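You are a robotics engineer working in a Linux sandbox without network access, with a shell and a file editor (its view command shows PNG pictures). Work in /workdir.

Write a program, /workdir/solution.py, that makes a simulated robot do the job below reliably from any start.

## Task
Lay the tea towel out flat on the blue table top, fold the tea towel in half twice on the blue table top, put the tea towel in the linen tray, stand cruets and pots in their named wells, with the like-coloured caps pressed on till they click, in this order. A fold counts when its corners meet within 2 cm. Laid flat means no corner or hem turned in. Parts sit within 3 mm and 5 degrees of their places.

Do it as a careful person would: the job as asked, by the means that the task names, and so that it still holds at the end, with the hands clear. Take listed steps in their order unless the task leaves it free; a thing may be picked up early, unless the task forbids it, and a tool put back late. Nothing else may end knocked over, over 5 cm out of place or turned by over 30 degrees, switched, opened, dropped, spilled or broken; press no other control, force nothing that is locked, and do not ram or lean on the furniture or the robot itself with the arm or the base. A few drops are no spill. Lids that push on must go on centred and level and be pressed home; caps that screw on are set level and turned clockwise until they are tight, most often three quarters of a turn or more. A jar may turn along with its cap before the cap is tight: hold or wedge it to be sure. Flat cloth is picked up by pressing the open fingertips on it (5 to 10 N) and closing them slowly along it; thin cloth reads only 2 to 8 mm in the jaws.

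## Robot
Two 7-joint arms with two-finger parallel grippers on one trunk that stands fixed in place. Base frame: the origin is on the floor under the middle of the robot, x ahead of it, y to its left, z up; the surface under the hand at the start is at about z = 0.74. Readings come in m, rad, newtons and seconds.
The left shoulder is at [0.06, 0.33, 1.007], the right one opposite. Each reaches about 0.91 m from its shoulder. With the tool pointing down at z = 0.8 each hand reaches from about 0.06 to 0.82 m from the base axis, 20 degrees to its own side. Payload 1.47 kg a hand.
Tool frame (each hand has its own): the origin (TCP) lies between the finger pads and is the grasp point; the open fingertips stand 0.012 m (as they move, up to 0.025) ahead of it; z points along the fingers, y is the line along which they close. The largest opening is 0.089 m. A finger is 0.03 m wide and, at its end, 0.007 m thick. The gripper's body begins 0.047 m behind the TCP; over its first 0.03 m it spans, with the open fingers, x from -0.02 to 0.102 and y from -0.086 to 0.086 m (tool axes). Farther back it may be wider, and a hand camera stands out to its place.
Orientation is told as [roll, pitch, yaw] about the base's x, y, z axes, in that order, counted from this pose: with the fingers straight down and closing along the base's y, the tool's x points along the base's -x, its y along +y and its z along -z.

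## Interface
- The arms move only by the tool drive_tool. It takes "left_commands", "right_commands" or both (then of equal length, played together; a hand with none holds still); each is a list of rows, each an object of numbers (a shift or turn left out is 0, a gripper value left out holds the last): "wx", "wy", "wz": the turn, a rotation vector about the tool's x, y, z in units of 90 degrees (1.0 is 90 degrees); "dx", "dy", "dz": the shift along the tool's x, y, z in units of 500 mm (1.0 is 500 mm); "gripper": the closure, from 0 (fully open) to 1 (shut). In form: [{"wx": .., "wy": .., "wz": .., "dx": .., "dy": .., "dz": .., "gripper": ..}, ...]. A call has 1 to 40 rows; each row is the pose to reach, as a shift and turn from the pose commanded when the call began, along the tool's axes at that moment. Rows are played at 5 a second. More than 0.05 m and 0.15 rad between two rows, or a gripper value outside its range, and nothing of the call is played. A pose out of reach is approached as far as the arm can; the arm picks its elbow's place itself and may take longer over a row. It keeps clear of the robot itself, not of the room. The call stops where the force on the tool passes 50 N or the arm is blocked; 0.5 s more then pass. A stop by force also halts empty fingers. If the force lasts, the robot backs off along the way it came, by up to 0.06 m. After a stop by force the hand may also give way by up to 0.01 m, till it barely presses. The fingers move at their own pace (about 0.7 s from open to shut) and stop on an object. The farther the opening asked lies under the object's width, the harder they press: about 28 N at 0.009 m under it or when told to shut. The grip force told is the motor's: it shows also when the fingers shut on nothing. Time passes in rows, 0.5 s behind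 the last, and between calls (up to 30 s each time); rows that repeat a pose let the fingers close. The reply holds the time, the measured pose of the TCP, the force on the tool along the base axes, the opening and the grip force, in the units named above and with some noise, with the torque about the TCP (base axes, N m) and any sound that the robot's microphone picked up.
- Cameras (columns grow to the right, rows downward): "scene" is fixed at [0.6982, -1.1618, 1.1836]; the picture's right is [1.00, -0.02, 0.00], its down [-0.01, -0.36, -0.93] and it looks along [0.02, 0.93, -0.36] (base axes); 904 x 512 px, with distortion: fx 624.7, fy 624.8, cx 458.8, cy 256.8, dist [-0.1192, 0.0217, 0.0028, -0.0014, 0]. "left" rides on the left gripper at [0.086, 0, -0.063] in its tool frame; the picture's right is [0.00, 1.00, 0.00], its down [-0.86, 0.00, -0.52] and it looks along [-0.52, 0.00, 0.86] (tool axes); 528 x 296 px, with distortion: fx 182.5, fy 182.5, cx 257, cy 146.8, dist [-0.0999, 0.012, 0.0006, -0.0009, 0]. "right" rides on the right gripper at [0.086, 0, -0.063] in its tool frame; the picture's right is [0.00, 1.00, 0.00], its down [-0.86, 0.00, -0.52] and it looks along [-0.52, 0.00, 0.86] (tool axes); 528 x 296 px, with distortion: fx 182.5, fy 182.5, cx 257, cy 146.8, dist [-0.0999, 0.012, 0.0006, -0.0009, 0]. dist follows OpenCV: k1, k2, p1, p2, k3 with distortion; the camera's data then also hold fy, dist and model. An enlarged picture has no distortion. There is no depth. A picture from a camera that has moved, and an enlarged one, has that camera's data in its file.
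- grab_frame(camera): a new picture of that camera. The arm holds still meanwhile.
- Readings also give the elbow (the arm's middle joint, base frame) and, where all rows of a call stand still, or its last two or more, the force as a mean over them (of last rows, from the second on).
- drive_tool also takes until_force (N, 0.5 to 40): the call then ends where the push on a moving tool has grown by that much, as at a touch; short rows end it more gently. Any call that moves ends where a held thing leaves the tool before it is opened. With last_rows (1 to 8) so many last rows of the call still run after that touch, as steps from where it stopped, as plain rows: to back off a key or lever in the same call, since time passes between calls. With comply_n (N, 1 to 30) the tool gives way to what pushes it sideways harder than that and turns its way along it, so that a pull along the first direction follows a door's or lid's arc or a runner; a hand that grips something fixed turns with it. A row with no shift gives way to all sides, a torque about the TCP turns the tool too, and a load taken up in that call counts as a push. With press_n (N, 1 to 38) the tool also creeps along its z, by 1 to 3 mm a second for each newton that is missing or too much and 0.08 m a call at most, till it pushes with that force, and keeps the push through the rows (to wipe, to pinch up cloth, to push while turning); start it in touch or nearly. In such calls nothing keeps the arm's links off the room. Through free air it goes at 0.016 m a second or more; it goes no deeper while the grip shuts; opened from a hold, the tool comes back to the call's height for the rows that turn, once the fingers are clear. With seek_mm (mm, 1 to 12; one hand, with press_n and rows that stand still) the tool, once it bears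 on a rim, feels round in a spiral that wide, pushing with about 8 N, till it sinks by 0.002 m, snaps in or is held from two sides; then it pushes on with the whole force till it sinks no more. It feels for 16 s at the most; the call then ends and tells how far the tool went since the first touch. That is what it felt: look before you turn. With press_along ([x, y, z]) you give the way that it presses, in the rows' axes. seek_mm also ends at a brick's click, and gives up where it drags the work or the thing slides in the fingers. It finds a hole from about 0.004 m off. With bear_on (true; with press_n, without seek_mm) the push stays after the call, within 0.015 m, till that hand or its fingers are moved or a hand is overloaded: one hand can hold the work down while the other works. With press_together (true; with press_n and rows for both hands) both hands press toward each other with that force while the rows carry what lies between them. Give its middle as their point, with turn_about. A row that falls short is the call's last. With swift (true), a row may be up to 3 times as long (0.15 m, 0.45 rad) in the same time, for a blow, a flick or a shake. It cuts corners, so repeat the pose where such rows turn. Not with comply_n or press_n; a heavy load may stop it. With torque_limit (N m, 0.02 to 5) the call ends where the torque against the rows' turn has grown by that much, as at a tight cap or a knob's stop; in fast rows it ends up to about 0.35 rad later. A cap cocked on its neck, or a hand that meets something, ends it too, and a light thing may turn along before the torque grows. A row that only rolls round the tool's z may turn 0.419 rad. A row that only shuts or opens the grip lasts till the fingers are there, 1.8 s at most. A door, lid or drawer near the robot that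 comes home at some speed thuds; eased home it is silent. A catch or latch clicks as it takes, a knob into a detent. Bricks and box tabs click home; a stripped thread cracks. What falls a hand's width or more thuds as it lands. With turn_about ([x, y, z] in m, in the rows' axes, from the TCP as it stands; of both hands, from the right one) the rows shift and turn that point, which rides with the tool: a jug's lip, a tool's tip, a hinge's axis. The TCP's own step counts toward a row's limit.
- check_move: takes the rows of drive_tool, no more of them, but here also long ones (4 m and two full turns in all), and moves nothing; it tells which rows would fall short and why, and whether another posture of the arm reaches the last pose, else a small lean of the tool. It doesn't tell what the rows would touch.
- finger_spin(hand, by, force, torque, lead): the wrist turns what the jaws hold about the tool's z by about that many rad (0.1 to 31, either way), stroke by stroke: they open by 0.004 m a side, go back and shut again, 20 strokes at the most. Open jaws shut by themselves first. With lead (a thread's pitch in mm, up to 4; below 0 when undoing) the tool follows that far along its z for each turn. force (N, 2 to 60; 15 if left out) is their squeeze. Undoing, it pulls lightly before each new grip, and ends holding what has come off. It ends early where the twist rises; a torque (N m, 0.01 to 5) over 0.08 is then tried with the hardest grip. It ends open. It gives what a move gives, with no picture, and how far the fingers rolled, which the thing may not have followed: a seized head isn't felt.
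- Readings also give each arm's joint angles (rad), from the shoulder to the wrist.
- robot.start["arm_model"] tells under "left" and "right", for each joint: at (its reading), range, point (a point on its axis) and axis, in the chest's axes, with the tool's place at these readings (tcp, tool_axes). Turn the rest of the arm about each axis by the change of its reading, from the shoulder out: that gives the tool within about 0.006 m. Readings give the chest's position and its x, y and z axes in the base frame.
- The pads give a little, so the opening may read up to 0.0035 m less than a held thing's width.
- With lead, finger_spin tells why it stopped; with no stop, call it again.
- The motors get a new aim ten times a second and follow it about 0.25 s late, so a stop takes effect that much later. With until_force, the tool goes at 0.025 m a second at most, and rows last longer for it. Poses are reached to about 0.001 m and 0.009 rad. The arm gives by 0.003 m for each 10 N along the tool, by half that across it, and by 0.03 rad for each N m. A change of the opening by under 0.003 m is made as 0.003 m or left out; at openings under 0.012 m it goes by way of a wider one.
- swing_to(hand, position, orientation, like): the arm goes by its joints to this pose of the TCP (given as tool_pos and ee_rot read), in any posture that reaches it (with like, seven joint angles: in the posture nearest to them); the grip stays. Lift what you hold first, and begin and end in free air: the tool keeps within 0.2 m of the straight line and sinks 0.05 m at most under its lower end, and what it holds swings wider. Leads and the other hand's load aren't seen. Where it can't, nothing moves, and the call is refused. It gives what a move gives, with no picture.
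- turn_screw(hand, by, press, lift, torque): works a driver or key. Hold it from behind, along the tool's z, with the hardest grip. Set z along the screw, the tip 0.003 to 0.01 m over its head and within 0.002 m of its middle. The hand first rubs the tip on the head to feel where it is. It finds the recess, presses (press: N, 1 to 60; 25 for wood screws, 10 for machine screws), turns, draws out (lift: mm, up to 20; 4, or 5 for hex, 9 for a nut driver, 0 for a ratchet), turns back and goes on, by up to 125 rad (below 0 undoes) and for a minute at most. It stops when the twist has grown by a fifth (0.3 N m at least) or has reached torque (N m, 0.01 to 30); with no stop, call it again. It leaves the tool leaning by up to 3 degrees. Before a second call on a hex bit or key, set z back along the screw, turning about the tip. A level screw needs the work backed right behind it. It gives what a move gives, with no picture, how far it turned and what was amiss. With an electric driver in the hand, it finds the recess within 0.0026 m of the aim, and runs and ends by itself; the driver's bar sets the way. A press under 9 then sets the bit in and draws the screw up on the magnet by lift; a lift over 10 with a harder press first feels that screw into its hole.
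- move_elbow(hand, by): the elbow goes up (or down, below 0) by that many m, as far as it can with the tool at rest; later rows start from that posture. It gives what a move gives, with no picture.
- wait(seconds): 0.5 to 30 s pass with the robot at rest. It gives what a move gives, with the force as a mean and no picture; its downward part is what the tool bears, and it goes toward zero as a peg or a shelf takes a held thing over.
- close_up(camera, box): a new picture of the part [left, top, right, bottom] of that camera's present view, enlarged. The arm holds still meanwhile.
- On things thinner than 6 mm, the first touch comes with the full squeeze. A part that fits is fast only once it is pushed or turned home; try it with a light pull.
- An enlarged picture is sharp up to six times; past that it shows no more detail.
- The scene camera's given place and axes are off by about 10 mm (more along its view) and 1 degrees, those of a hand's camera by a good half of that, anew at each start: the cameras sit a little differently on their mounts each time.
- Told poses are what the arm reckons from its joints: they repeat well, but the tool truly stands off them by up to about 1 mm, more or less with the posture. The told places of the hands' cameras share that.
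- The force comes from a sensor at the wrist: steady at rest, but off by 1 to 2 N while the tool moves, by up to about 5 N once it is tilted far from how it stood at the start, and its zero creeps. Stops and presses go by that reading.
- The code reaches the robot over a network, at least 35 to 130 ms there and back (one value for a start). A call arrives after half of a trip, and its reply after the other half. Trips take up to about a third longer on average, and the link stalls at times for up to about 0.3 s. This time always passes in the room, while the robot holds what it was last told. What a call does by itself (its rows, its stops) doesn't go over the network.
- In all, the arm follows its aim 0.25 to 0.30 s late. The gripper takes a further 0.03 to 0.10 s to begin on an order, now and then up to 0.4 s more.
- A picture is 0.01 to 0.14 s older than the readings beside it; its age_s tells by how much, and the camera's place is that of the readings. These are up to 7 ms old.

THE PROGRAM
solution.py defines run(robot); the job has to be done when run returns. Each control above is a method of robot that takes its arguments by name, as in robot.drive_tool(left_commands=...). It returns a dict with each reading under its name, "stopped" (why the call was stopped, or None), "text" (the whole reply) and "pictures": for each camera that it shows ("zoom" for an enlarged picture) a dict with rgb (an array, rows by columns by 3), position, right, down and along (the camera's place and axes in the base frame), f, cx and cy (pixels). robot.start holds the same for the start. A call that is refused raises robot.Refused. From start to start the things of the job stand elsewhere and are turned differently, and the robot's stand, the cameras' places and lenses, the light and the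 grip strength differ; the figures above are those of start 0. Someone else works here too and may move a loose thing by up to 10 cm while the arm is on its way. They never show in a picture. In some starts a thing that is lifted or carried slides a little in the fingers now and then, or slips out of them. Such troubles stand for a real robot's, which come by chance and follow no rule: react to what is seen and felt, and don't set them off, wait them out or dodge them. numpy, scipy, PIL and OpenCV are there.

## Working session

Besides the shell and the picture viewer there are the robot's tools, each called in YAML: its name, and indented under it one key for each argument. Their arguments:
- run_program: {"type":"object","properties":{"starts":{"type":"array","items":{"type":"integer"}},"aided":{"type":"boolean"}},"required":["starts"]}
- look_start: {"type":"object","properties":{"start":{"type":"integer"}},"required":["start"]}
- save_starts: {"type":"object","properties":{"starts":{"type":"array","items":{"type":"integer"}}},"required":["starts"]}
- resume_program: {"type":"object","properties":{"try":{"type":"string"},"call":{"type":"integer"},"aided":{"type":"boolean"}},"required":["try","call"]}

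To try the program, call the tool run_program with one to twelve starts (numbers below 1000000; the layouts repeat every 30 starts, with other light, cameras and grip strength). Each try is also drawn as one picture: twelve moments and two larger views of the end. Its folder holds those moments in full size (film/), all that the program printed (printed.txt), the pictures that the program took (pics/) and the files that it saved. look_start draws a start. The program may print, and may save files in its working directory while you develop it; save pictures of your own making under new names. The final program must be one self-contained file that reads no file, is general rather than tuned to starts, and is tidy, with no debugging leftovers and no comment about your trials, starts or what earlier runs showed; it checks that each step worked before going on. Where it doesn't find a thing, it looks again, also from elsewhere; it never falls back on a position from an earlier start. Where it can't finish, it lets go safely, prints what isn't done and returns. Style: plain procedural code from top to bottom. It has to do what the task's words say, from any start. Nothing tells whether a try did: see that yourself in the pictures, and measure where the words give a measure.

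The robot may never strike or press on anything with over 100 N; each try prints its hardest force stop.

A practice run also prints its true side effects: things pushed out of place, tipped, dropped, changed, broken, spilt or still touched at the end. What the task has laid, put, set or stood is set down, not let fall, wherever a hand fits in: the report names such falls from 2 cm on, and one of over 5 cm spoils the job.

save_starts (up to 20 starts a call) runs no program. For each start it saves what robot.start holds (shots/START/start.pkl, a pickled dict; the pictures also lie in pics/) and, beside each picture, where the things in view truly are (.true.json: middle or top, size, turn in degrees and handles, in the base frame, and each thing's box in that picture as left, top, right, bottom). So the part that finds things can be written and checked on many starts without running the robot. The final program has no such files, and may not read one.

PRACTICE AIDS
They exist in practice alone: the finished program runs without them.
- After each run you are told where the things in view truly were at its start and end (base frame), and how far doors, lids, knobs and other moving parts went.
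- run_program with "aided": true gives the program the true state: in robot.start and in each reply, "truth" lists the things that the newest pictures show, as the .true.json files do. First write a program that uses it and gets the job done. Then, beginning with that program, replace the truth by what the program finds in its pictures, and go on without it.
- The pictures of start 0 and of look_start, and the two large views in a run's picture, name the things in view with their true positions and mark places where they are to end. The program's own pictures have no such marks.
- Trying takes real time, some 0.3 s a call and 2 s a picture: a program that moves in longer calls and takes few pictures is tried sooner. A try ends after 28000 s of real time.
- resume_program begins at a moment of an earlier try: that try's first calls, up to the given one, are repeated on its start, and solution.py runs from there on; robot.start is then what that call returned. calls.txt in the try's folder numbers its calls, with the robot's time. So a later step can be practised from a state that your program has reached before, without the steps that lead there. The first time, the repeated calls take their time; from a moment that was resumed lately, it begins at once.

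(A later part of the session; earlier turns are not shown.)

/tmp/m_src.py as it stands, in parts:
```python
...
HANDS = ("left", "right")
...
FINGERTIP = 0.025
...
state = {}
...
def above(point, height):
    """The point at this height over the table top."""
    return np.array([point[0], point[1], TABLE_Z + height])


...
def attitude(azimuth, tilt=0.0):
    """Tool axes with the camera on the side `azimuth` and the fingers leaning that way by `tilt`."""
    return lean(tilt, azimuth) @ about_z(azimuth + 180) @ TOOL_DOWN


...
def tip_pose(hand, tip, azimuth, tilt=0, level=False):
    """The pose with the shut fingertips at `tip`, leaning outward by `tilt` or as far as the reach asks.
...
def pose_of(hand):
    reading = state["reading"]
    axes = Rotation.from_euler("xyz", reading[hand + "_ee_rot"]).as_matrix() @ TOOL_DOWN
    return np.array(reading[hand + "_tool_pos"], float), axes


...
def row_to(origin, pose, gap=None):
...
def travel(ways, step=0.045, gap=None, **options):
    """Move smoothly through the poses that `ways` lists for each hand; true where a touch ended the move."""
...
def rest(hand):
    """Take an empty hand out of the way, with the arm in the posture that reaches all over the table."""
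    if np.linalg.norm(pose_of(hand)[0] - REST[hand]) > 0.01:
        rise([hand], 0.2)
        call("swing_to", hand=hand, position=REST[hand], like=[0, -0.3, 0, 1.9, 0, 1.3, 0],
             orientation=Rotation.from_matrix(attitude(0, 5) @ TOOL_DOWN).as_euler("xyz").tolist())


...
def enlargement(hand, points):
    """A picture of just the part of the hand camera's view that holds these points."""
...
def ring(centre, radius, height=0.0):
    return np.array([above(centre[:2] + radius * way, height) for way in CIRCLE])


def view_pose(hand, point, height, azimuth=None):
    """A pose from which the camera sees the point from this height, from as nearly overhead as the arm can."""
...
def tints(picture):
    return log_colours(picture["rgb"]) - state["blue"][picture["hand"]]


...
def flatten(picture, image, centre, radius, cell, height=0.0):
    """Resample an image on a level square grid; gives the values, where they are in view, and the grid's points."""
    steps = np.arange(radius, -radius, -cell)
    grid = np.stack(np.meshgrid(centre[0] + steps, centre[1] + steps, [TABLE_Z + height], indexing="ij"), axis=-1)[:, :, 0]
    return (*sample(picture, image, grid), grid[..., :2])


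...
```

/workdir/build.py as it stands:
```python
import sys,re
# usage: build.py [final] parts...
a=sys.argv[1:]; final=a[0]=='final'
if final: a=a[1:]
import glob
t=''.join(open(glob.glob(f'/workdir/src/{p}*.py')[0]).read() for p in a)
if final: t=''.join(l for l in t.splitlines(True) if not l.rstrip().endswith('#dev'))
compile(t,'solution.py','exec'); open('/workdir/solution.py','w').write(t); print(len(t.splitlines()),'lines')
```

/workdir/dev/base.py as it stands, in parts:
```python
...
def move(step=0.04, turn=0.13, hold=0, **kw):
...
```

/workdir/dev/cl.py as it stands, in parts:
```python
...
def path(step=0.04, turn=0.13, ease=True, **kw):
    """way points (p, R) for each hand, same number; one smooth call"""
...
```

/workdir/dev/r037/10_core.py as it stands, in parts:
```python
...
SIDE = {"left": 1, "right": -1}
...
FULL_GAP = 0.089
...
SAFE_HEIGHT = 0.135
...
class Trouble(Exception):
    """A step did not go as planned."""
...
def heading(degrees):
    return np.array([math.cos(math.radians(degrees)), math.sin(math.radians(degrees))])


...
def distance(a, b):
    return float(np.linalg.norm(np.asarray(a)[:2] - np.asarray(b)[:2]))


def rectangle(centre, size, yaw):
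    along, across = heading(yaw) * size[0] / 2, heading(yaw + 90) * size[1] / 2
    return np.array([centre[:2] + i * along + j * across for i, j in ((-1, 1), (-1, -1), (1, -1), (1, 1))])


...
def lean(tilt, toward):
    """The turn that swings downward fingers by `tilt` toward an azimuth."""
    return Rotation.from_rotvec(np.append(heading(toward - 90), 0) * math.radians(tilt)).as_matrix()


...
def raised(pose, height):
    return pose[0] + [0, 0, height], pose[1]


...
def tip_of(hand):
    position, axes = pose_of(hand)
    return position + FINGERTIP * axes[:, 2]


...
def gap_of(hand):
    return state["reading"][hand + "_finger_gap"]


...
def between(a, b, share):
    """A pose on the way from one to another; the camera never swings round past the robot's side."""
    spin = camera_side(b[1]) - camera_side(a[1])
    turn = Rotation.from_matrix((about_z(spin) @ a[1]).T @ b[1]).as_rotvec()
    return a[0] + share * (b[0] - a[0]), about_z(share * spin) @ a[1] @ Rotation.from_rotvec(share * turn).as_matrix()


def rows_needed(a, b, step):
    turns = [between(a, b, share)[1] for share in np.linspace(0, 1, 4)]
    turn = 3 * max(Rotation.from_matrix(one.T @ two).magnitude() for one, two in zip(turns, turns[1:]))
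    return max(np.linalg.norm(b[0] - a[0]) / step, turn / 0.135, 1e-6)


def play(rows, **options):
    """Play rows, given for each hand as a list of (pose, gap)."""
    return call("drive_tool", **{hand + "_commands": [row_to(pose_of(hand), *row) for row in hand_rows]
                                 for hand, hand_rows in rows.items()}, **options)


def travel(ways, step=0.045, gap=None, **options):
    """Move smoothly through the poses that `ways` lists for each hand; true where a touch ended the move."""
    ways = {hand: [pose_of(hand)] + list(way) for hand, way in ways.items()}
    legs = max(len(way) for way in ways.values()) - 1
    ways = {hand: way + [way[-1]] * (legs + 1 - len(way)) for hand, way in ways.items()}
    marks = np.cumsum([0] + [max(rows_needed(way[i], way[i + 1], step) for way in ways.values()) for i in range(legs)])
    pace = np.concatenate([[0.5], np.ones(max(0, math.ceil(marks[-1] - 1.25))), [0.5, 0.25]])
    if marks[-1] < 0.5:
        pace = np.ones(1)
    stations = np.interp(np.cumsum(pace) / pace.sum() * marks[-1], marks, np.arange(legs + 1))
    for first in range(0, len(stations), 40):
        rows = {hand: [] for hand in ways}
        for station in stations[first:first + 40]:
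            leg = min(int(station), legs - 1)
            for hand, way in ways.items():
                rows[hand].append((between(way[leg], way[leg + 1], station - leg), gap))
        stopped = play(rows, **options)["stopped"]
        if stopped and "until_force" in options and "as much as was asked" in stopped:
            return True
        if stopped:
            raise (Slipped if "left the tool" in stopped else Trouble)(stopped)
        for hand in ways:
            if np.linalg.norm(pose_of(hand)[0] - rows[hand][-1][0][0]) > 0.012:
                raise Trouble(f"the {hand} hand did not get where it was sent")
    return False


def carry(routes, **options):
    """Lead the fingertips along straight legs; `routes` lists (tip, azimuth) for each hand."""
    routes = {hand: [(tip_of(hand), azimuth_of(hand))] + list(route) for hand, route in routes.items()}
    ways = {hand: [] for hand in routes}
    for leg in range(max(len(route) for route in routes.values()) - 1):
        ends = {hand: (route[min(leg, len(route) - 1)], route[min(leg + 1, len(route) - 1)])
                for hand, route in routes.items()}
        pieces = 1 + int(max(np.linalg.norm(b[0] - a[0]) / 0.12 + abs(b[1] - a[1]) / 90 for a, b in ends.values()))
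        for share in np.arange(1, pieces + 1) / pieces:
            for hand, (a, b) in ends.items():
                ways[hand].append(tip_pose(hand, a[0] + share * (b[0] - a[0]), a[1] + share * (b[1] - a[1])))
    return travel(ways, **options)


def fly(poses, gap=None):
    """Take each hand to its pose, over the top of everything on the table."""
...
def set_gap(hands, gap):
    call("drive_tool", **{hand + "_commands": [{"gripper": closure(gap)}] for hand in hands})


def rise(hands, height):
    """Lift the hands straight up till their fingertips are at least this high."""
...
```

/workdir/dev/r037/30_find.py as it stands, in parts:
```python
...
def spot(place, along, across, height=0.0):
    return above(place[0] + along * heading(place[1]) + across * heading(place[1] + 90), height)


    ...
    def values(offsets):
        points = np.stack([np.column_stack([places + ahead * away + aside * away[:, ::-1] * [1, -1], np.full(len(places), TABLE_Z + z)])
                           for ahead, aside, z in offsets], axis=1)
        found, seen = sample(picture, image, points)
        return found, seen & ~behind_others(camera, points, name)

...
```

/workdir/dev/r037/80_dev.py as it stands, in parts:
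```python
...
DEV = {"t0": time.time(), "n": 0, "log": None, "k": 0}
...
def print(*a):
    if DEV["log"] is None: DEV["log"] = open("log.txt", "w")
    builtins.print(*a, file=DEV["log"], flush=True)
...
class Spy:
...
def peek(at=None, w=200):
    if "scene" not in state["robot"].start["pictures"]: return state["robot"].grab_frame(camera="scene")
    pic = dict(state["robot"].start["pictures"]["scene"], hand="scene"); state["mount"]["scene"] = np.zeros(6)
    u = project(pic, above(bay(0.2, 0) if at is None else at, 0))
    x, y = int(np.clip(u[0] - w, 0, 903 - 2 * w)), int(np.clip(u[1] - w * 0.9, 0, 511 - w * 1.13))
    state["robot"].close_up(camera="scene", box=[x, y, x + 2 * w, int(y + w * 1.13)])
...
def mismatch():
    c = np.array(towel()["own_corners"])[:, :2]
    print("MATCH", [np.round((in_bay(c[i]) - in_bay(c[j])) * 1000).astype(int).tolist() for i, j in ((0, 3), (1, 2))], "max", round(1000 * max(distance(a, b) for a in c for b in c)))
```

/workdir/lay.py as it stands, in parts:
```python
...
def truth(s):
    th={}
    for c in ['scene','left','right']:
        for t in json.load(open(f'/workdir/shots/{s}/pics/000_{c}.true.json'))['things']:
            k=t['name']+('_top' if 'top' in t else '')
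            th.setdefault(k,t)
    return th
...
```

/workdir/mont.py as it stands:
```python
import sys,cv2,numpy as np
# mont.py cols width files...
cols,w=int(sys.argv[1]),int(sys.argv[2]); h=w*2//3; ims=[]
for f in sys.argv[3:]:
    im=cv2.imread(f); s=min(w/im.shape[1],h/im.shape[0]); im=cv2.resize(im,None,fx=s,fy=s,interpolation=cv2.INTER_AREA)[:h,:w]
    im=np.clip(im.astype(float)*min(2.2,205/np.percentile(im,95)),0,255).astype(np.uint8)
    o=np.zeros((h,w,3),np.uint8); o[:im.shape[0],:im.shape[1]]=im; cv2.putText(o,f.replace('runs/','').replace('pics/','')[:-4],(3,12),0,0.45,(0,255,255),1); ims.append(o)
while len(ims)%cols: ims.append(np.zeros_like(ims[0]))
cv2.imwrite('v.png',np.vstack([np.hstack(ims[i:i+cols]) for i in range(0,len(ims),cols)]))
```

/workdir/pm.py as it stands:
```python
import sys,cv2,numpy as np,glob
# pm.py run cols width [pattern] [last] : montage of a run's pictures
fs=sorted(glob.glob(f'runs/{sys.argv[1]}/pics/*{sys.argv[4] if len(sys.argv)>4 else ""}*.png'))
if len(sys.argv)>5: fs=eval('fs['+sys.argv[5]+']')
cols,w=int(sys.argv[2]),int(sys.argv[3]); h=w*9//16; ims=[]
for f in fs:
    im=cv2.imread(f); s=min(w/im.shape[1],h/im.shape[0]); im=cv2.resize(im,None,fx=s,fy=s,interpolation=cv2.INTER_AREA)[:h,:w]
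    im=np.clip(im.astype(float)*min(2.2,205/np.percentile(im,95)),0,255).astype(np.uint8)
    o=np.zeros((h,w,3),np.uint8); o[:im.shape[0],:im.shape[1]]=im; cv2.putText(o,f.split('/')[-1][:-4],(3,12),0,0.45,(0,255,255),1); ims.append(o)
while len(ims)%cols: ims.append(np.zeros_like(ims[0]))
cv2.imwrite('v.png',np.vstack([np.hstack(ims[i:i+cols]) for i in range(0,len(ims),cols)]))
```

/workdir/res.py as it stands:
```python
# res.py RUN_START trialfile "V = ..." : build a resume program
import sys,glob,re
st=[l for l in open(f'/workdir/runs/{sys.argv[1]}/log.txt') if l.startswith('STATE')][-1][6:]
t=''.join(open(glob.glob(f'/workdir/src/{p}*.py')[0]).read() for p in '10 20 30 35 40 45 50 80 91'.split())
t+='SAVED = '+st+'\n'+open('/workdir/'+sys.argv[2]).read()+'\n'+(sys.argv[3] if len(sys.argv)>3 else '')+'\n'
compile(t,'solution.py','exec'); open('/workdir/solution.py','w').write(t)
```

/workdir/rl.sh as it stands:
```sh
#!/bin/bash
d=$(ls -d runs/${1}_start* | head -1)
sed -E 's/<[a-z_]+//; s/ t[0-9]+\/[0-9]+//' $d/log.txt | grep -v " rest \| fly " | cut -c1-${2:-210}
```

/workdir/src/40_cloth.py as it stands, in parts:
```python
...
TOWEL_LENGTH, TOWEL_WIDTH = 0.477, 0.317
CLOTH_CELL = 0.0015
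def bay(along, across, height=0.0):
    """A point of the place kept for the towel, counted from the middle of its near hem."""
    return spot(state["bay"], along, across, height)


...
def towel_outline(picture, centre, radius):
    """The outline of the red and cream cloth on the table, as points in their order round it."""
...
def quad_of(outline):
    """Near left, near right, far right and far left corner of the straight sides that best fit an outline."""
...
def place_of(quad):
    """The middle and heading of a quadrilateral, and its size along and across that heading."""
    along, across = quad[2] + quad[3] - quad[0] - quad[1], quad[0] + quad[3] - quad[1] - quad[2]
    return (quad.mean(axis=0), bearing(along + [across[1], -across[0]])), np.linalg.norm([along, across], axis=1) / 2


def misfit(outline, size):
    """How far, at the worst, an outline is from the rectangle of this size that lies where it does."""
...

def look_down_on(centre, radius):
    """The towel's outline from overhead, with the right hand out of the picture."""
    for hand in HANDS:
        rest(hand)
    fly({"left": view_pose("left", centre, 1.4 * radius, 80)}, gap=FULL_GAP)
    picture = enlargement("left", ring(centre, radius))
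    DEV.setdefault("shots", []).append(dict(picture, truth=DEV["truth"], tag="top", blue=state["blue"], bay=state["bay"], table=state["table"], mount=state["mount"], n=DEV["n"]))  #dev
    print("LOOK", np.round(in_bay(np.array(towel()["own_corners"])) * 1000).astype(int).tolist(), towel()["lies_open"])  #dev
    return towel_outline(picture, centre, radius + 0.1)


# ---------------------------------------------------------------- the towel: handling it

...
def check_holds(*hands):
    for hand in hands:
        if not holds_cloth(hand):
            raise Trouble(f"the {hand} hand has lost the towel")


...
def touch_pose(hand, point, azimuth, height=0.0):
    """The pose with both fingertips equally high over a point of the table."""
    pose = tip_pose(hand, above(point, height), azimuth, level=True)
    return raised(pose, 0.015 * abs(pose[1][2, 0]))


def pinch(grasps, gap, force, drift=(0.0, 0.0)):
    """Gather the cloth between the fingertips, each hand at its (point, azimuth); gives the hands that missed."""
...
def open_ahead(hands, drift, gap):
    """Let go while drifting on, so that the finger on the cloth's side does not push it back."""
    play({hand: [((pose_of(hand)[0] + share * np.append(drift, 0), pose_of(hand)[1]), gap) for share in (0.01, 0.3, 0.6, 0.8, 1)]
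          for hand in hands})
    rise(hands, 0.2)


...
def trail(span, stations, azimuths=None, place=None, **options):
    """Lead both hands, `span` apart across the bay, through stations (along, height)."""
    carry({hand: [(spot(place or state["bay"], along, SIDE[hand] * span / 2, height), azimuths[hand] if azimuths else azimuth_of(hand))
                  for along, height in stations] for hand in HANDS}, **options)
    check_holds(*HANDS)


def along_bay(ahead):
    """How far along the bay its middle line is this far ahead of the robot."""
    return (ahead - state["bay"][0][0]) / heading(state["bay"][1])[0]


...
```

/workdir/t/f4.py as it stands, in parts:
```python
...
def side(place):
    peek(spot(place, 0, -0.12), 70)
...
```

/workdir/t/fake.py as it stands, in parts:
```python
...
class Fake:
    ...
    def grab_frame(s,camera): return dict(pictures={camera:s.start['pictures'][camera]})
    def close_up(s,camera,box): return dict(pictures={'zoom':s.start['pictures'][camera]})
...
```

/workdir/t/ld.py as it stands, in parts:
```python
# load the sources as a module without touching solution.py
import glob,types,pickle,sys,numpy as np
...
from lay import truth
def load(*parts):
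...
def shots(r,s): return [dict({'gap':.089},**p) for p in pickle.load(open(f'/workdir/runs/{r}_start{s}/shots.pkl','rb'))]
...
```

```bash
cd /workdir && cat > src/94_probe.py <<'E'
def run(robot):
    state.update(robot=Spy(robot), reading=robot.start, mount={hand: np.zeros(6) for hand in HANDS}, things={}, heap=[])
    DEV["joints"] = 1
    rest("right"); rest("left")
    for y in (0.0, 0.12):
        travel({"left": [tip_pose("left", above((0.2, y), 0.1), 90)]}, gap=0)
        state["robot"].grab_frame(camera="left")
        o = pose_of("left")
        for x in (0.2, 0.18, 0.17, 0.16, 0.14, 0.1):
            rows = [row_to(o, (np.array([x, y, z + FINGERTIP]), attitude(90))) for z in np.arange(0.84, 0.68, -0.01)]
            r = robot.check_move(left_commands=rows)
            print("CHECK", x, y, r["text"][:330].replace("\n", " "))
    travel({"left": [(np.array([0.13, 0.05, 0.83]), attitude(90))]})
    try:
        travel({"left": [(np.array([0.13, 0.05, 0.72]), attitude(90))]}, step=0.005, until_force=4)
    except Trouble as t: print("TROUBLE", t)
    travel({"left": [(np.array([0.13, 0.05, 0.83]), attitude(90)), (np.array([0.205, 0.05, 0.83]), attitude(90)), (np.array([0.205, 0.05, 0.745]), attitude(90))]}, step=0.02)
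    state["robot"].close_up(camera="scene", box=[0, 150, 450, 405])
    try:
        travel({"left": [(np.array([0.13, 0.05, 0.745]), attitude(90))]}, step=0.005, until_force=4)
    except Trouble as t: print("TROUBLE", t)
    state["robot"].close_up(camera="scene", box=[0, 150, 450, 405])
E
python3 build.py 10 20 80 94
```

```text
462 lines
```

run_program:
  starts: [5]
  aided: true

```text
start 5: the program ran to its end; ended at 25 s after 24 calls; force stops 0; side effects: none; picture: runs/046_start5/film.png
truly, at the start (base frame, m): tea towel middle [0.383, -0.003, 0.76], its own corners [[0.509, 0.019, 0.742], [0.419, 0.047, 0.741], [0.277, -0.126, 0.745], [0.336, -0.026, 0.758]], 20% lying open; blue table top top [0.58, 0.05, 0.74], turned 90.0 degrees; linen tray top [0.564, 0.334, 0.745], turned -156.0 degrees; wooden cruet stand middle [0.679, -0.36, 0.752], turned 118.0 degrees; oil cruet middle [0.326, -0.401, 0.791], turned 71.0 degrees; vinegar cruet middle [0.297, -0.152, 0.791], turned 153.0 degrees; salt pot middle [0.468, -0.351, 0.77], turned -114.0 degrees; pepper pot middle [0.517, -0.095, 0.77], turned -41.0 degrees; green cruet cap middle [0.491, -0.227, 0.75], turned 52.0 degrees; purple cruet cap middle [0.343, -0.222, 0.75], turned 53.0 degrees; linen tray middle [0.564, 0.334, 0.765], turned -156.0 degrees
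truly, at the end (base frame, m): tea towel middle [0.383, -0.003, 0.76], its own corners [[0.509, 0.019, 0.742], [0.419, 0.047, 0.741], [0.277, -0.126, 0.745], [0.336, -0.026, 0.758]], 20% lying open; blue table top top [0.58, 0.05, 0.74], turned 90.0 degrees; wooden cruet stand middle [0.679, -0.36, 0.752], turned 118.0 degrees; oil cruet middle [0.326, -0.401, 0.791], turned 71.0 degrees; vinegar cruet middle [0.297, -0.152, 0.791], turned 153.0 degrees; salt pot middle [0.468, -0.351, 0.77], turned -114.0 degrees; pepper pot middle [0.517, -0.095, 0.77], turned -41.0 degrees; green cruet cap middle [0.491, -0.227, 0.75], turned 52.0 degrees; purple cruet cap middle [0.343, -0.222, 0.75], turned 53.0 degrees; red thumb nut middle [0.37, -0.59, 0.748], turned 90.0 degrees; red thumb nut middle [0.46, -0.59, 0.748], turned 90.0 degrees; silver trough middle [0.35, -0.653, 0.748], turned -90.0 degrees; silver trough middle [0.35, -0.719, 0.748], turned -90.0 degrees; silver trough middle [0.53, -0.653, 0.748], turned -90.0 degrees
```

```bash
cd /workdir && cut -c1-400 runs/046_start5/log.txt; python3 mont.py 2 750 $(ls runs/046_start5/pics/*zoom.png runs/046_start5/pics/00[1-9]_left.png 2>/dev/null)
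```

```text
1 rest<_run_code t3/3 R[370,-520,1120] F[0,0,0] g88.7/0 E[-32,-344,1290] J[-3,-27,-22,117,-8,84,-23]
2 rest<_run_code t7/7 L[420,300,1120] F[0,0,0] g88.7/0 E[-20,343,1293] J[8,-26,-2,118,-2,83,6]
3 _run_code t10/11 L[199,0,866] F[0,0,0] g0.0/23 E[-60,286,1276] J[2,-28,65,147,33,51,131]
CHECK 0.2 0.0 every row is in reach
CHECK 0.18 0.0 left hand would fall short: row 16 (row 16: the arm would meet the robot's body; short by 0.009 m and 0.0 rad; no clear posture reaches the last pose from here; it does with the tool turned by [0.0, 0.262, 0.0] rad about the base axes)
CHECK 0.17 0.0 left hand would fall short: row 12, 13, 14, 15, 16 (row 12: the arm would meet the robot's body; short by 0.006 m and 0.0 rad; no clear posture reaches the last pose from here)
CHECK 0.16 0.0 left hand would fall short: row 11, 12, 13, 14, 15, 16 (row 11: the arm would meet the robot's body; short by 0.004 m and 0.0 rad; no clear posture reaches the last pose from here)
CHECK 0.14 0.0 left hand would fall short: row 11, 12, 13, 14, 15, 16 (row 11: the arm would meet the robot's body; short by 0.004 m and 0.0 rad; no clear posture reaches the last pose from here)
CHECK 0.1 0.0 left hand would fall short: row 11, 12, 13, 14, 15, 16 (row 11: the arm would meet the robot's body; short by 0.004 m and 0.0 rad; no clear posture reaches the last pose from here)
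5 _run_code t13/18 L[201,119,864] F[0,0,0] g0.0/23 E[-127,336,1239] J[13,-45,45,163,35,61,118]
CHECK 0.2 0.12 every row is in reach
CHECK 0.18 0.12 left hand would fall short: row 16 (row 16: the arm would meet the robot's body; short by 0.007 m and 0.0 rad; no clear posture reaches the last pose from here; it does with the tool turned by [0.192, 0.192, 0.0] rad about the base axes)
CHECK 0.17 0.12 left hand would fall short: row 12, 13, 14, 15, 16 (row 12: the arm would meet the robot's body; short by 0.009 m and 0.0 rad; no clear posture reaches the last pose from here)
CHECK 0.16 0.12 left hand would fall short: row 11, 12, 13, 14, 15, 16 (row 11: the arm would meet the robot's body; short by 0.005 m and 0.0 rad; no clear posture reaches the last pose from here)
CHECK 0.14 0.12 left hand would fall short: row 12, 13, 14, 15, 16 (row 12: the arm would meet the robot's body; short by 0.013 m and 0.0 rad; no clear posture reaches the last pose from here)
CHECK 0.1 0.12 left hand would fall short: row 12, 13, 14, 15, 16 (row 12: the arm would meet the robot's body; short by 0.012 m and 0.0 rad; no clear posture reaches the last pose from here)
7 _run_code t16/26 L[130,49,830] F[0,0,0] g0.0/23 E[-114,341,1248] J[19,-40,62,160,46,52,132]
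8 _run_code t19/32 L[130,50,769] F[0,-1,0] g0.0/23 E[-65,292,1274] J[6,-26,81,162,51,34,130] !!left hand out of reach,approached as far as the arm can: row 14 (row 14: the arm would meet the robot's body; short by 0.005 m and 0.0 rad)
TROUBLE the left hand did not get where it was sent
9 _run_code t22/36 L[205,50,745] F[1,0,1] g0.0/23 E[34,243,1291] J[-40,-12,110,159,33,20,129]
11 _run_code t24/42 L[177,50,745] F[0,0,0] g0.0/23 E[30,256,1294] J[-28,-10,102,161,32,19,135] !!left hand out of reach,approached as far as the arm can: row 7 (row 7: the arm would meet the robot's body; short by 0.005 m and 0.0 rad)
TROUBLE the left hand did not get where it was sent
```

View /workdir/v.png

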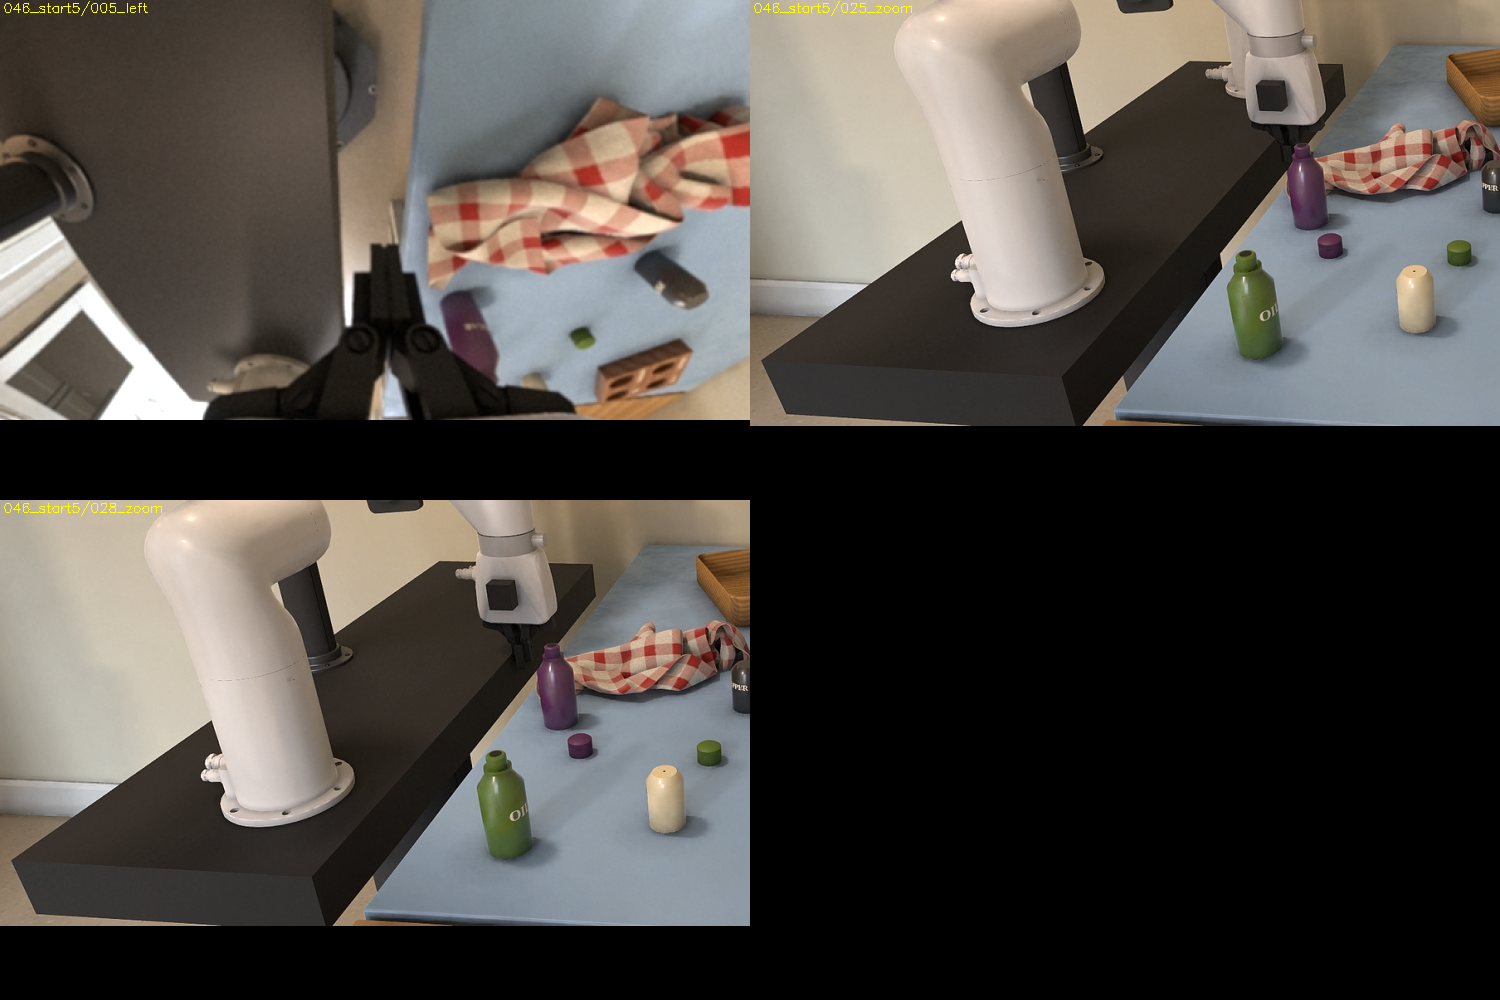

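```bash
cd /workdir && cat > t/front.py <<'E'
import sys; sys.path.insert(0,'/workdir/t')
from ld import *
import pickle,glob
m=load(10,20,30,35,40); S=m.state
def measure_front(picture, aside):
    colours, seen, grid = m.flatten(picture, m.tints(picture), (S["table"][0][0], aside), 0.25, m.CLOTH_CELL)
    strip = np.abs(grid[:, 0, 0] - S["table"][0][0]) < 0.025
    top = (seen & (np.abs(colours[..., 1] - colours[..., 0]) < 0.2) & (colours[..., 2] > -0.5))[strip]
    depths = top.sum(axis=0)[top[:5].all(axis=0) & seen[strip].all(axis=0)]
    return grid[strip, 0, 0].max() - (np.median(depths) - 0.5) * m.CLOTH_CELL, len(depths), np.percentile(depths,[10,90])
for f in sorted(glob.glob('/workdir/runs/037_start*/shots.pkl')):
    s=int(f.split('start')[1].split('/')[0]); true=truth(s).get('blue table top_top',{'top':[.68,.05]})['top'][0]-.345; o=[]
    for p in pickle.load(open(f,'rb')):
        if p.get('tag')=='top':
            S.update({k:p[k] for k in('blue','table','mount','bay')})
            x,n,pp=measure_front(p,p['bay'][0][1]); o.append('%.1f(%d,%d;cam%+.2f)'%(1000*(x-true),n,pp[1]-pp[0],p['position'][0]-true))
    print(s,'est %.1f'%(1000*(S['table'][0][0]-true)),' '.join(o))
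E
python3 t/front.py
```

```text
1 est -3.0 -8.8(83,4;cam+0.19) -7.3(165,2;cam+0.16) -7.3(81,4;cam+0.18) -8.8(91,3;cam+0.12)
10 est -6.0 -2.8(58,0;cam+0.13) -2.8(238,1;cam+0.12) -2.8(152,0;cam+0.13) -4.3(167,0;cam+0.10)
11 est -6.0 -4.3(272,1;cam+0.16) -4.3(59,1;cam+0.16) -5.8(169,1;cam+0.13) -4.3(102,1;cam+0.15) -5.8(238,1;cam+0.12)
12 est -1.0 -9.8(79,6;cam+0.12) -8.3(241,4;cam+0.10) -8.3(98,4;cam+0.11)
2 est -4.0 -5.3(62,0;cam+0.18) -5.3(246,1;cam+0.16) -5.3(110,1;cam+0.18) -5.3(147,1;cam+0.12)
3 est -9.0 -10.3(68,1;cam+0.16) -7.3(233,2;cam+0.13) -7.3(101,3;cam+0.14) -5.8(85,1;cam+0.12)
4 est 2.0 -6.8(48,1;cam+0.19) -6.8(248,4;cam+0.17) -6.8(136,5;cam+0.17) -6.8(181,4;cam+0.13)
5 est -3.0 -4.3(267,1;cam+0.24) -5.8(246,1;cam+0.21) -5.8(237,1;cam+0.24) -5.8(210,1;cam+0.17)
6 est -2.0 -4.8(64,1;cam+0.24) -6.3(247,2;cam+0.17) -4.8(247,1;cam+0.21) -6.3(65,2;cam+0.12)
7 est -5.0 -4.8(155,14;cam+0.14)
8 est 1.0 -4.8(244,1;cam+0.25) -4.8(33,0;cam+0.25) -4.8(231,1;cam+0.17) -4.8(224,0;cam+0.21) -4.8(211,1;cam+0.12)
9 est -3.0 -2.8(59,0;cam+0.12) -4.3(234,1;cam+0.11) -2.8(97,1;cam+0.12) -4.3(112,0;cam+0.09)
```

```bash
cd /workdir && cp src/45_fold.py dev/45_fold_pinch2.py && python3 - <<'E'
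import re
p='/workdir/src/10_core.py'; s=open(p).read()
old=s[s.index("def travel("):s.index("def carry(")]
new='''def travel(ways, step=0.045, gap=None, **options):
    """Move smoothly through the poses that `ways` lists for each hand; true where a touch ended the move."""
    ways = {hand: [pose_of(hand)] + list(way) for hand, way in ways.items()}
    legs = max(len(way) for way in ways.values()) - 1
    ways = {hand: way + [way[-1]] * (legs + 1 - len(way)) for hand, way in ways.items()}
    marks = np.cumsum([0] + [max(rows_needed(way[i], way[i + 1], step) for way in ways.values()) for i in range(legs)])
    pace = np.concatenate([[0.5], np.ones(max(0, math.ceil(marks[-1] - 1.25))), [0.5, 0.25]])
    if marks[-1] < 0.5:
        pace = np.ones(1)
    stations = np.interp(np.cumsum(pace) / pace.sum() * marks[-1], marks, np.arange(legs + 1))
    for first in range(0, len(stations), 40):
        rows = {hand: [] for hand in ways}
        for station in stations[first:first + 40]:
            leg = min(int(station), legs - 1)
            for hand, way in ways.items():
                rows[hand].append((between(way[leg], way[leg + 1], station - leg), gap))
        stopped = play(rows, **options)["stopped"]
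        if stopped and "until_force" in options and "as much as was asked" in stopped:
            return True
        if stopped:
            raise (Slipped if "left the tool" in stopped else Trouble)(stopped)
        for hand in ways:
            if np.linalg.norm(pose_of(hand)[0] - rows[hand][-1][0][0]) > 0.015:
                raise Trouble(f"the {hand} hand did not get where it was sent")
    return False


def ease_off(hands, force):
    """After a push the arm still aims into the work, by more the harder it pushed: take that back."""
    play({hand: [(raised(pose_of(hand), 0.004 + 0.0008 * force), None)] for hand in hands})


'''
s=s.replace(old,new); open(p,'w').write(s)
p='/workdir/src/40_cloth.py'; s=open(p).read()
s=s.replace('''def look_down_on(centre, radius):''','''def measure_front(picture, aside):
    """Correct the place of the table's front edge by a picture from overhead."""
    front = state["table"][0][0]
    colours, seen, grid = flatten(picture, tints(picture), (front, aside), 0.25, CLOTH_CELL)
    strip = np.abs(grid[:, 0, 0] - front) < 0.025
    top = (seen & (np.abs(colours[..., 1] - colours[..., 0]) < 0.2) & (colours[..., 2] > -0.5))[strip]
    depths = top.sum(axis=0)[top[:5].all(axis=0) & seen[strip].all(axis=0)]
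    if len(depths) > 20:
        state["table"][0][0] = grid[strip, 0, 0].max() - (np.median(depths) - 0.5) * CLOTH_CELL
    print("FRONT", len(depths), state["table"][0][0])  #dev


def look_down_on(centre, radius):''')
s=s.replace('''    return towel_outline(picture, centre, radius + 0.1)


# ---------------------------------------------------------------- the towel: handling it''','''    measure_front(picture, centre[1])
    return towel_outline(picture, centre, radius + 0.1)


# ---------------------------------------------------------------- the towel: handling it''')
open(p,'w').write(s)
E
cat > src/45_fold.py <<'E'
# ---------------------------------------------------------------- the towel: folding it and putting it away

HALVED = np.array([TOWEL_WIDTH, TOWEL_LENGTH / 2])
QUARTERED = np.array([TOWEL_LENGTH / 2, TOWEL_WIDTH / 2])
OVERHANG = 0.027
HEM_HELD = 0.025


def fold_by_middle(place):
    """Pinch the flat towel across its middle, lift it so that its halves hang together, and lay it down again."""
    half, span, yaw = TOWEL_LENGTH / 2, TOWEL_WIDTH - 0.07, state["bay"][1]
    if pinch({hand: (spot(place, 0, SIDE[hand] * span / 2), place[1] + 90 * SIDE[hand]) for hand in HANDS}, 0.044, 8):
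        raise Trouble("the towel's middle could not be pinched")
    print("GRIP", [gap_of(hand) for hand in HANDS])  #dev
    span = distance(tip_of("left"), tip_of("right")) - 0.003
    trail(span, [(-half / 4, half + 0.015)], place=place, step=0.03)
    edge, azimuths = along_bay(state["table"][0][0]), {hand: yaw + 90 * SIDE[hand] for hand in HANDS}
    trail(span, [(edge - 0.05, half + 0.015), (edge - 0.05, half - 0.06)], azimuths, step=0.04)
    trail(span, [(half - 0.08, 0.05), (half - 0.01, 0.012)], azimuths, step=0.025)
    open_ahead(HANDS, 0.05 * heading(yaw), 0.06)


def slide(size, places):
    """Move the folded towel, of this size along and across, from place to place under two fingertips."""
    def poses(place, height):
        return {hand: touch_pose(hand, spot(place, SIDE[hand] * (0.05 - size[0] / 2), SIDE[hand] * (size[1] / 2 - 0.04)), place[1] + 45, height)
                for hand in HANDS}

    way = [places[0]] * 4
    for start, end in zip(places, places[1:]):
        count = 2 + int(max(distance(start[0], end[0]) / 0.012, abs(end[1] - start[1]) / 4.3))
        way += [[a + share * (b - a) for a, b in zip(start, end)] for share in np.arange(1, count + 1) / count]
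    fly(poses(way[0], 0.04), gap=0.0)
    travel({hand: [pose] for hand, pose in poses(way[0], 0.007).items()}, step=0.02)
    play({hand: [(poses(place, 0.007 + 0.0001 * (i % 2))[hand], None) for i, place in enumerate(way[:40])] for hand in HANDS}, press_n=3)
    rise(HANDS, SAFE_HEIGHT)


def offer_at_edge(outline, size, turn):
    """Turn the folded towel and slide it till its near side overhangs the table's edge; gives where it then lies."""
    place = place_of(quad_of(outline))[0]
    place = place[0], place[1] - turn
    for _ in range(3):
        front, aside = state["table"][0][0], place[0][1]
        goal = np.array([front + size[0] / 2 - OVERHANG, aside]), 0
        turned = [(np.array([front + np.hypot(*size) / 2 - 0.015, aside]), 0)] if abs(place[1]) > 20 else []
        slide(size, [place, *turned, goal])
        quad = quad_of(look_down_on(goal[0] + [0.02, 0], size[0] / 2 + 0.1))
        yaw = place_of(quad)[0][1]
        place = quad[2:].mean(axis=0) - size[0] / 2 * heading(yaw), yaw
        overhangs = state["table"][0][0] - rectangle(place[0], size, yaw)[:2, 0]
        print("OVERHANG", overhangs, state["table"][0][0] - quad[:2, 0], yaw)  #dev
        if np.abs(overhangs - OVERHANG).max() < 0.006:
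            return place
    raise Trouble("the towel could not be slid to the table's edge")


def scoop_pose(hand, aside, ahead, height, gap):
    """The forward leaning pose with the lower fingertip at this place before the table's edge."""
    front = state["table"][0][0]
    axes = lean(np.clip(200 * front - 16, 30, 40), 0) @ attitude(90 * SIDE[hand])
    across = axes[:, 1] * np.sign(axes[2, 1])
    fingers = FINGERTIP - 0.013 * (gap / FULL_GAP) ** 3.8
    return above((front + ahead, aside), height) + gap / 2 * across - fingers * axes[:, 2], axes


def scoop(asides):
    """Slip a finger of each hand under the overhanging side, raise that and close the jaws on all its layers."""
    wide = 0.084
    fly({hand: scoop_pose(hand, aside, -0.045, 0.03, wide) for hand, aside in asides.items()}, gap=wide)
    travel({hand: [scoop_pose(hand, aside, -0.036, -0.026, wide)] for hand, aside in asides.items()}, step=0.025)
    way = [(-0.022, -0.026, wide), (-0.013, -0.026, wide), (-0.01, -0.025, wide), (-0.01, -0.018, wide), (-0.009, -0.01, wide), (-0.006, -0.002, wide)]
    way += [(-0.002 + 0.005 * share, 0.004 + 0.006 * share, (1 - share) * wide) for share in np.linspace(0, 1, 8)]
    DEV.get("half") and (play({hand: [(scoop_pose(hand, aside, *station), station[2]) for station in way[:3]] for hand, aside in asides.items()}), peek([state["table"][0][0], min(asides.values())], 60), way.__delitem__(slice(0, 3)))  #dev
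    play({hand: [(scoop_pose(hand, aside, *station), station[2]) for station in way] for hand, aside in asides.items()})
    set_gap(list(asides), 0.0)
    print("GRIP", [gap_of(hand) for hand in asides]); peek([state["table"][0][0], min(asides.values())], 60)  #dev
    check_holds(*asides)


def fold_by_hem(place):
    """Take the halved towel by its overhanging side and lay that on its far side."""
    span, reach = HALVED[1] - 0.05, HALVED[0] / 2 - HEM_HELD
    scoop({hand: spot(place, -reach, SIDE[hand] * span / 2)[1] for hand in HANDS})
    azimuths = {hand: place[1] + 90 * SIDE[hand] for hand in HANDS}
    trail(span - 0.002, [(reach * along, reach * height) for along, height in ((-0.5, 0.6), (0, 0.95), (0.45, 0.7))], azimuths, place, step=0.025)
    peek(spot(place, 0.05, -0.12), 90)  #dev
    trail(span - 0.002, [(0.8 * reach, 0.35 * reach), (reach - 0.002, 0.013)], azimuths, place, step=0.02)
    peek(spot(place, 0.08, -0.12), 70)  #dev
    open_ahead(HANDS, 0.05 * heading(place[1]), 0.04)


def put_in_tray(place):
    """Take the packet by its overhanging side, and draw it over the table's edge and the rim into the tray."""
    tray, length = state["tray"], QUARTERED[0] - HEM_HELD
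    rest("right")
    scoop({"left": spot(place, -QUARTERED[0] / 2, 0)[1]})
    front = np.array([state["table"][0][0], tip_of("left")[1]])
    carry({"left": [(above(front + [share * length / 2, 0], share * (length + 0.03)), 90) for share in (0.4, 1)]}, step=0.03)
    edge = (front[0] - tray[0][0]) / heading(tray[1])[0] - 0.04
    carry({"left": [(spot(tray, edge, 0, height), tray[1] - 90) for height in (length + 0.03, 0.11)]}, step=0.035)
    peek(spot(tray, edge, 0), 130)  #dev
    carry({"left": [(spot(tray, along, 0, height), tray[1] - 90) for along, height in ((-0.16, 0.09), (-0.07, 0.07))]}, step=0.025)
    peek(spot(tray, -0.15, 0), 130)  #dev
    check_holds("left")
    carry({"left": [(spot(tray, along, 0, height), tray[1] - 90) for along, height in ((0.03, 0.03), (0.085, 0.016))]}, step=0.02)
    open_ahead(["left"], 0.03 * heading(tray[1]), 0.035)
E
cat > t/f5.py <<'E'
def trial():
    DEV["joints"] = 1; DEV["half"] = 1
    outline = look_down_on(bay(0.15, 0), 0.26)
    place = offer_at_edge(outline, HALVED, 0)
    fold_by_hem(place)
    mismatch(); peek(spot(place, 0.08, -0.12), 70)
    outline = look_down_on(spot(place, 0.08, 0), 0.22); misfit(outline, QUARTERED[::-1])
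    place = offer_at_edge(outline, QUARTERED, 90); mismatch()
    put_in_tray(place)
    fly({"left": view_pose("left", state["tray"][0] - [0, 0.08], 0.4, 0)})
    enlargement("left", ring(state["tray"][0], 0.2)); mismatch()
E
python3 res.py 037_start2 t/f5.py; grep -n "def spot" -A6 src/30_find.py; grep -n "def find_table" -A22 src/30_find.py
```

```text
73:def spot(place, along, across, height=0.0):
74-    return above(place[0] + along * heading(place[1]) + across * heading(place[1] + 90), height)
75-
76-
77-def clear_of(points, place, size):
78-    """How far points lie outside a rectangle."""
79-    beyond = np.abs(local(points, place)) - np.array(size) / 2
52:def find_table(pictures):
53-    """The near right and the far left corner of the blue top."""
54-    views = [flatten(picture, likeness(picture, "blue"), (0.62, -0.3), 0.5, 0.003) for picture in pictures]
55-    labels = ndimage.label(tidy(mean_seen([(blue[..., None], seen[..., None]) for blue, seen, _ in views]) > 0.5, 5))[0]
56-    blue, grid = labels == 1 + np.argmax(np.bincount(labels.ravel())[1:]), views[0][2]
57-    fronts = np.where(blue, grid[..., 0], 9).min(axis=0)[blue.sum(axis=0) > 50]
58-    rights = np.where(blue, grid[..., 1], 9).min(axis=1)[blue.sum(axis=1) > 50]
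59-    corner = np.array([np.percentile(fronts, 35), np.percentile(rights, 35)])
60-    return corner, corner + TABLE_SIZE
61-
62-
63-def on_table(points, margin):
64-    low, high = np.array(state["table"])
65-    return np.all((points[..., :2] > low + margin) & (points[..., :2] < high - margin), axis=-1)
66-
67-
68-def local(points, place):
69-    """Points in the axes of a place, which is (centre, yaw)."""
70-    return (np.asarray(points)[..., :2] - place[0]) @ np.stack([heading(place[1]), heading(place[1] + 90)], axis=1)
71-
72-
73-def spot(place, along, across, height=0.0):
74-    return above(place[0] + along * heading(place[1]) + across * heading(place[1] + 90), height)
```

```bash
cd /workdir && sed -i 's/share \* (length + 0.03)), 90)/share * (length + 0.06)), 90)/; s/for height in (length + 0.03, 0.11)/for height in (length + 0.06, 0.11)/' src/45_fold.py && python3 res.py 037_start2 t/f5.py
```

```text
(no output)
```

resume_program:
  try: "037_start2"
  call: 159
  aided: true

```text
start 2: the program ran to its end; ended at 347 s after 19 calls; force stops 0; side effects: none; picture: runs/047_start2/film.png
truly, at the start (base frame, m): tea towel middle [0.581, -0.034, 0.762], its own corners [[0.698, -0.042, 0.741], [0.631, 0.011, 0.741], [0.455, -0.114, 0.741], [0.541, -0.016, 0.796]], 19% lying open; blue table top top [0.68, 0.0, 0.74], turned 90.0 degrees; linen tray top [0.63, 0.384, 0.745], turned 176.0 degrees; wooden cruet stand middle [0.738, -0.421, 0.752], turned 144.0 degrees; oil cruet middle [0.618, -0.153, 0.791], turned -157.0 degrees; vinegar cruet middle [0.442, -0.494, 0.791], turned 171.0 degrees; salt pot middle [0.415, -0.425, 0.77], turned 157.0 degrees; pepper pot middle [0.45, -0.314, 0.77], turned -113.0 degrees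; green cruet cap middle [0.458, -0.241, 0.75], turned -139.0 degrees; purple cruet cap middle [0.523, -0.406, 0.75], turned 154.0 degrees; red thumb nut middle [0.47, -0.64, 0.748], turned 90.0 degrees; red thumb nut middle [0.56, -0.64, 0.748], turned 90.0 degrees; silver trough middle [0.45, -0.703, 0.748], turned -90.0 degrees; linen tray middle [0.63, 0.384, 0.765], turned 176.0 degrees
truly, at the end (base frame, m): tea towel middle [0.467, 0.0, 0.741], its own corners [[0.625, -0.112, 0.741], [0.313, -0.114, 0.738], [0.312, -0.116, 0.74], [0.621, -0.115, 0.744]], 51% lying open; blue table top top [0.68, 0.0, 0.74], turned 90.0 degrees; wooden cruet stand middle [0.738, -0.421, 0.752], turned 144.0 degrees; oil cruet middle [0.621, -0.32, 0.791], turned -172.0 degrees; vinegar cruet middle [0.442, -0.494, 0.791], turned 171.0 degrees; salt pot middle [0.415, -0.425, 0.77], turned 157.0 degrees; pepper pot middle [0.45, -0.314, 0.77], turned -113.0 degrees; green cruet cap middle [0.458, -0.241, 0.75], turned -139.0 degrees; purple cruet cap middle [0.523, -0.406, 0.75], turned 154.0 degrees; linen tray middle [0.63, 0.384, 0.765], turned 176.0 degrees
```

```bash
cd /workdir && ./rl.sh 047 300 | sed -E 's/ E\[[^]]*\]//g'; python3 pm.py 047_start2 3 600 zoom -15:
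```

```text
1 resume C[[314,-118,1],[-4,-106,2],[-5,-108,4],[310,-121,4]] o0.50
LOOK [[314, -118], [-4, -106], [-5, -108], [310, -121]] 0.5
FRONT 112 0.3312499999999998
9 slide L[410,85,772] F[0,0,0] g0.0/20 J[8,15,26,138,-13,29,87] R[619,-83,772] F[0,0,0] g0.0/23 J[21,41,4,92,-3,47,-17] C[[314,-118,1],[-4,-106,2],[-5,-108,4],[310,-121,4]] o0.50
10 slide L[354,80,766] F[1,0,3] g0.0/21 J[11,9,28,146,-11,26,93] R[572,-78,766] F[1,0,3] g0.0/23 J[22,34,5,105,-4,41,-16] C[[268,-111,1],[-43,-114,-2],[-44,-116,0],[264,-115,5]] o0.51
11 rise L[354,81,898] F[0,0,0] g0.0/21 J[10,-12,30,140,8,51,80] R[572,-78,898] F[-1,0,0] g0.0/23 J[21,23,6,99,-3,58,-17] C[[269,-112,1],[-43,-114,-2],[-44,-116,0],[265,-115,4]] o0.51
12 rise L[354,81,965] F[0,-1,0] g0.0/20 J[10,-18,28,133,9,63,78] C[[269,-112,1],[-43,-114,-2],[-44,-116,0],[265,-115,4]] o0.51
14 rise R[572,-78,966] F[0,0,0] g0.0/22 J[21,19,6,92,-2,68,-17] C[[269,-112,1],[-43,-114,-2],[-44,-116,0],[265,-115,4]] o0.51
LOOK [[269, -112], [-43, -114], [-44, -116], [265, -115]] 0.51
FRONT 112 0.3299999999999996
OVERHANG [0.023 0.022] [-0.003 -0.003] 0.13390545420148026
TROUBLE the left hand did not get where it was sent
```

View /workdir/v.png

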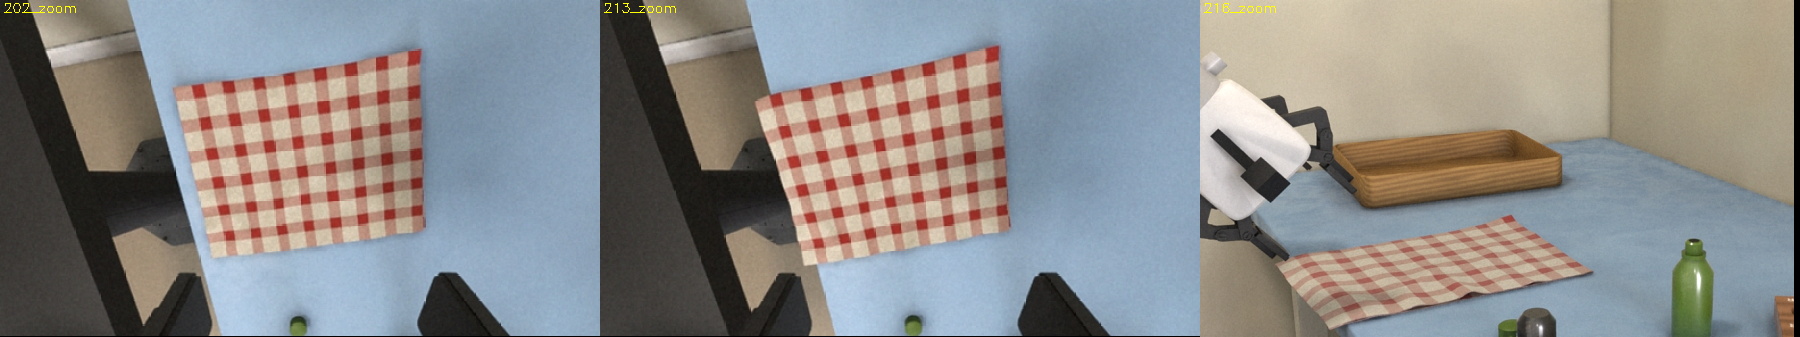

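```bash
cd /workdir && tail -5 runs/047_start2/log.txt | cut -c1-700
```

```text
LOOK [[269, -112], [-43, -114], [-44, -116], [265, -115]] 0.51
FRONT 112 0.3299999999999996
OVERHANG [0.023 0.022] [-0.003 -0.003] 0.13390545420148026
18 fly<scoop t347/85 L[307,97,841] F[0,0,0] g84.0/0 E[-217,251,1083] J[175,74,-85,165,79,34,107] R[307,-92,858] F[0,-2,1] g83.6/0 E[-98,-304,1258] J[7,-37,56,171,-23,12,174] !!right hand out of reach,approached as far as the arm can: row 15 (row 15: the arm would meet the robot's body; short by 0.019 m and 0.0 rad) C[[269,-112,1],[-43,-114,-2],[-44,-116,0],[265,-115,4]] o0.51
TROUBLE the left hand did not get where it was sent
```

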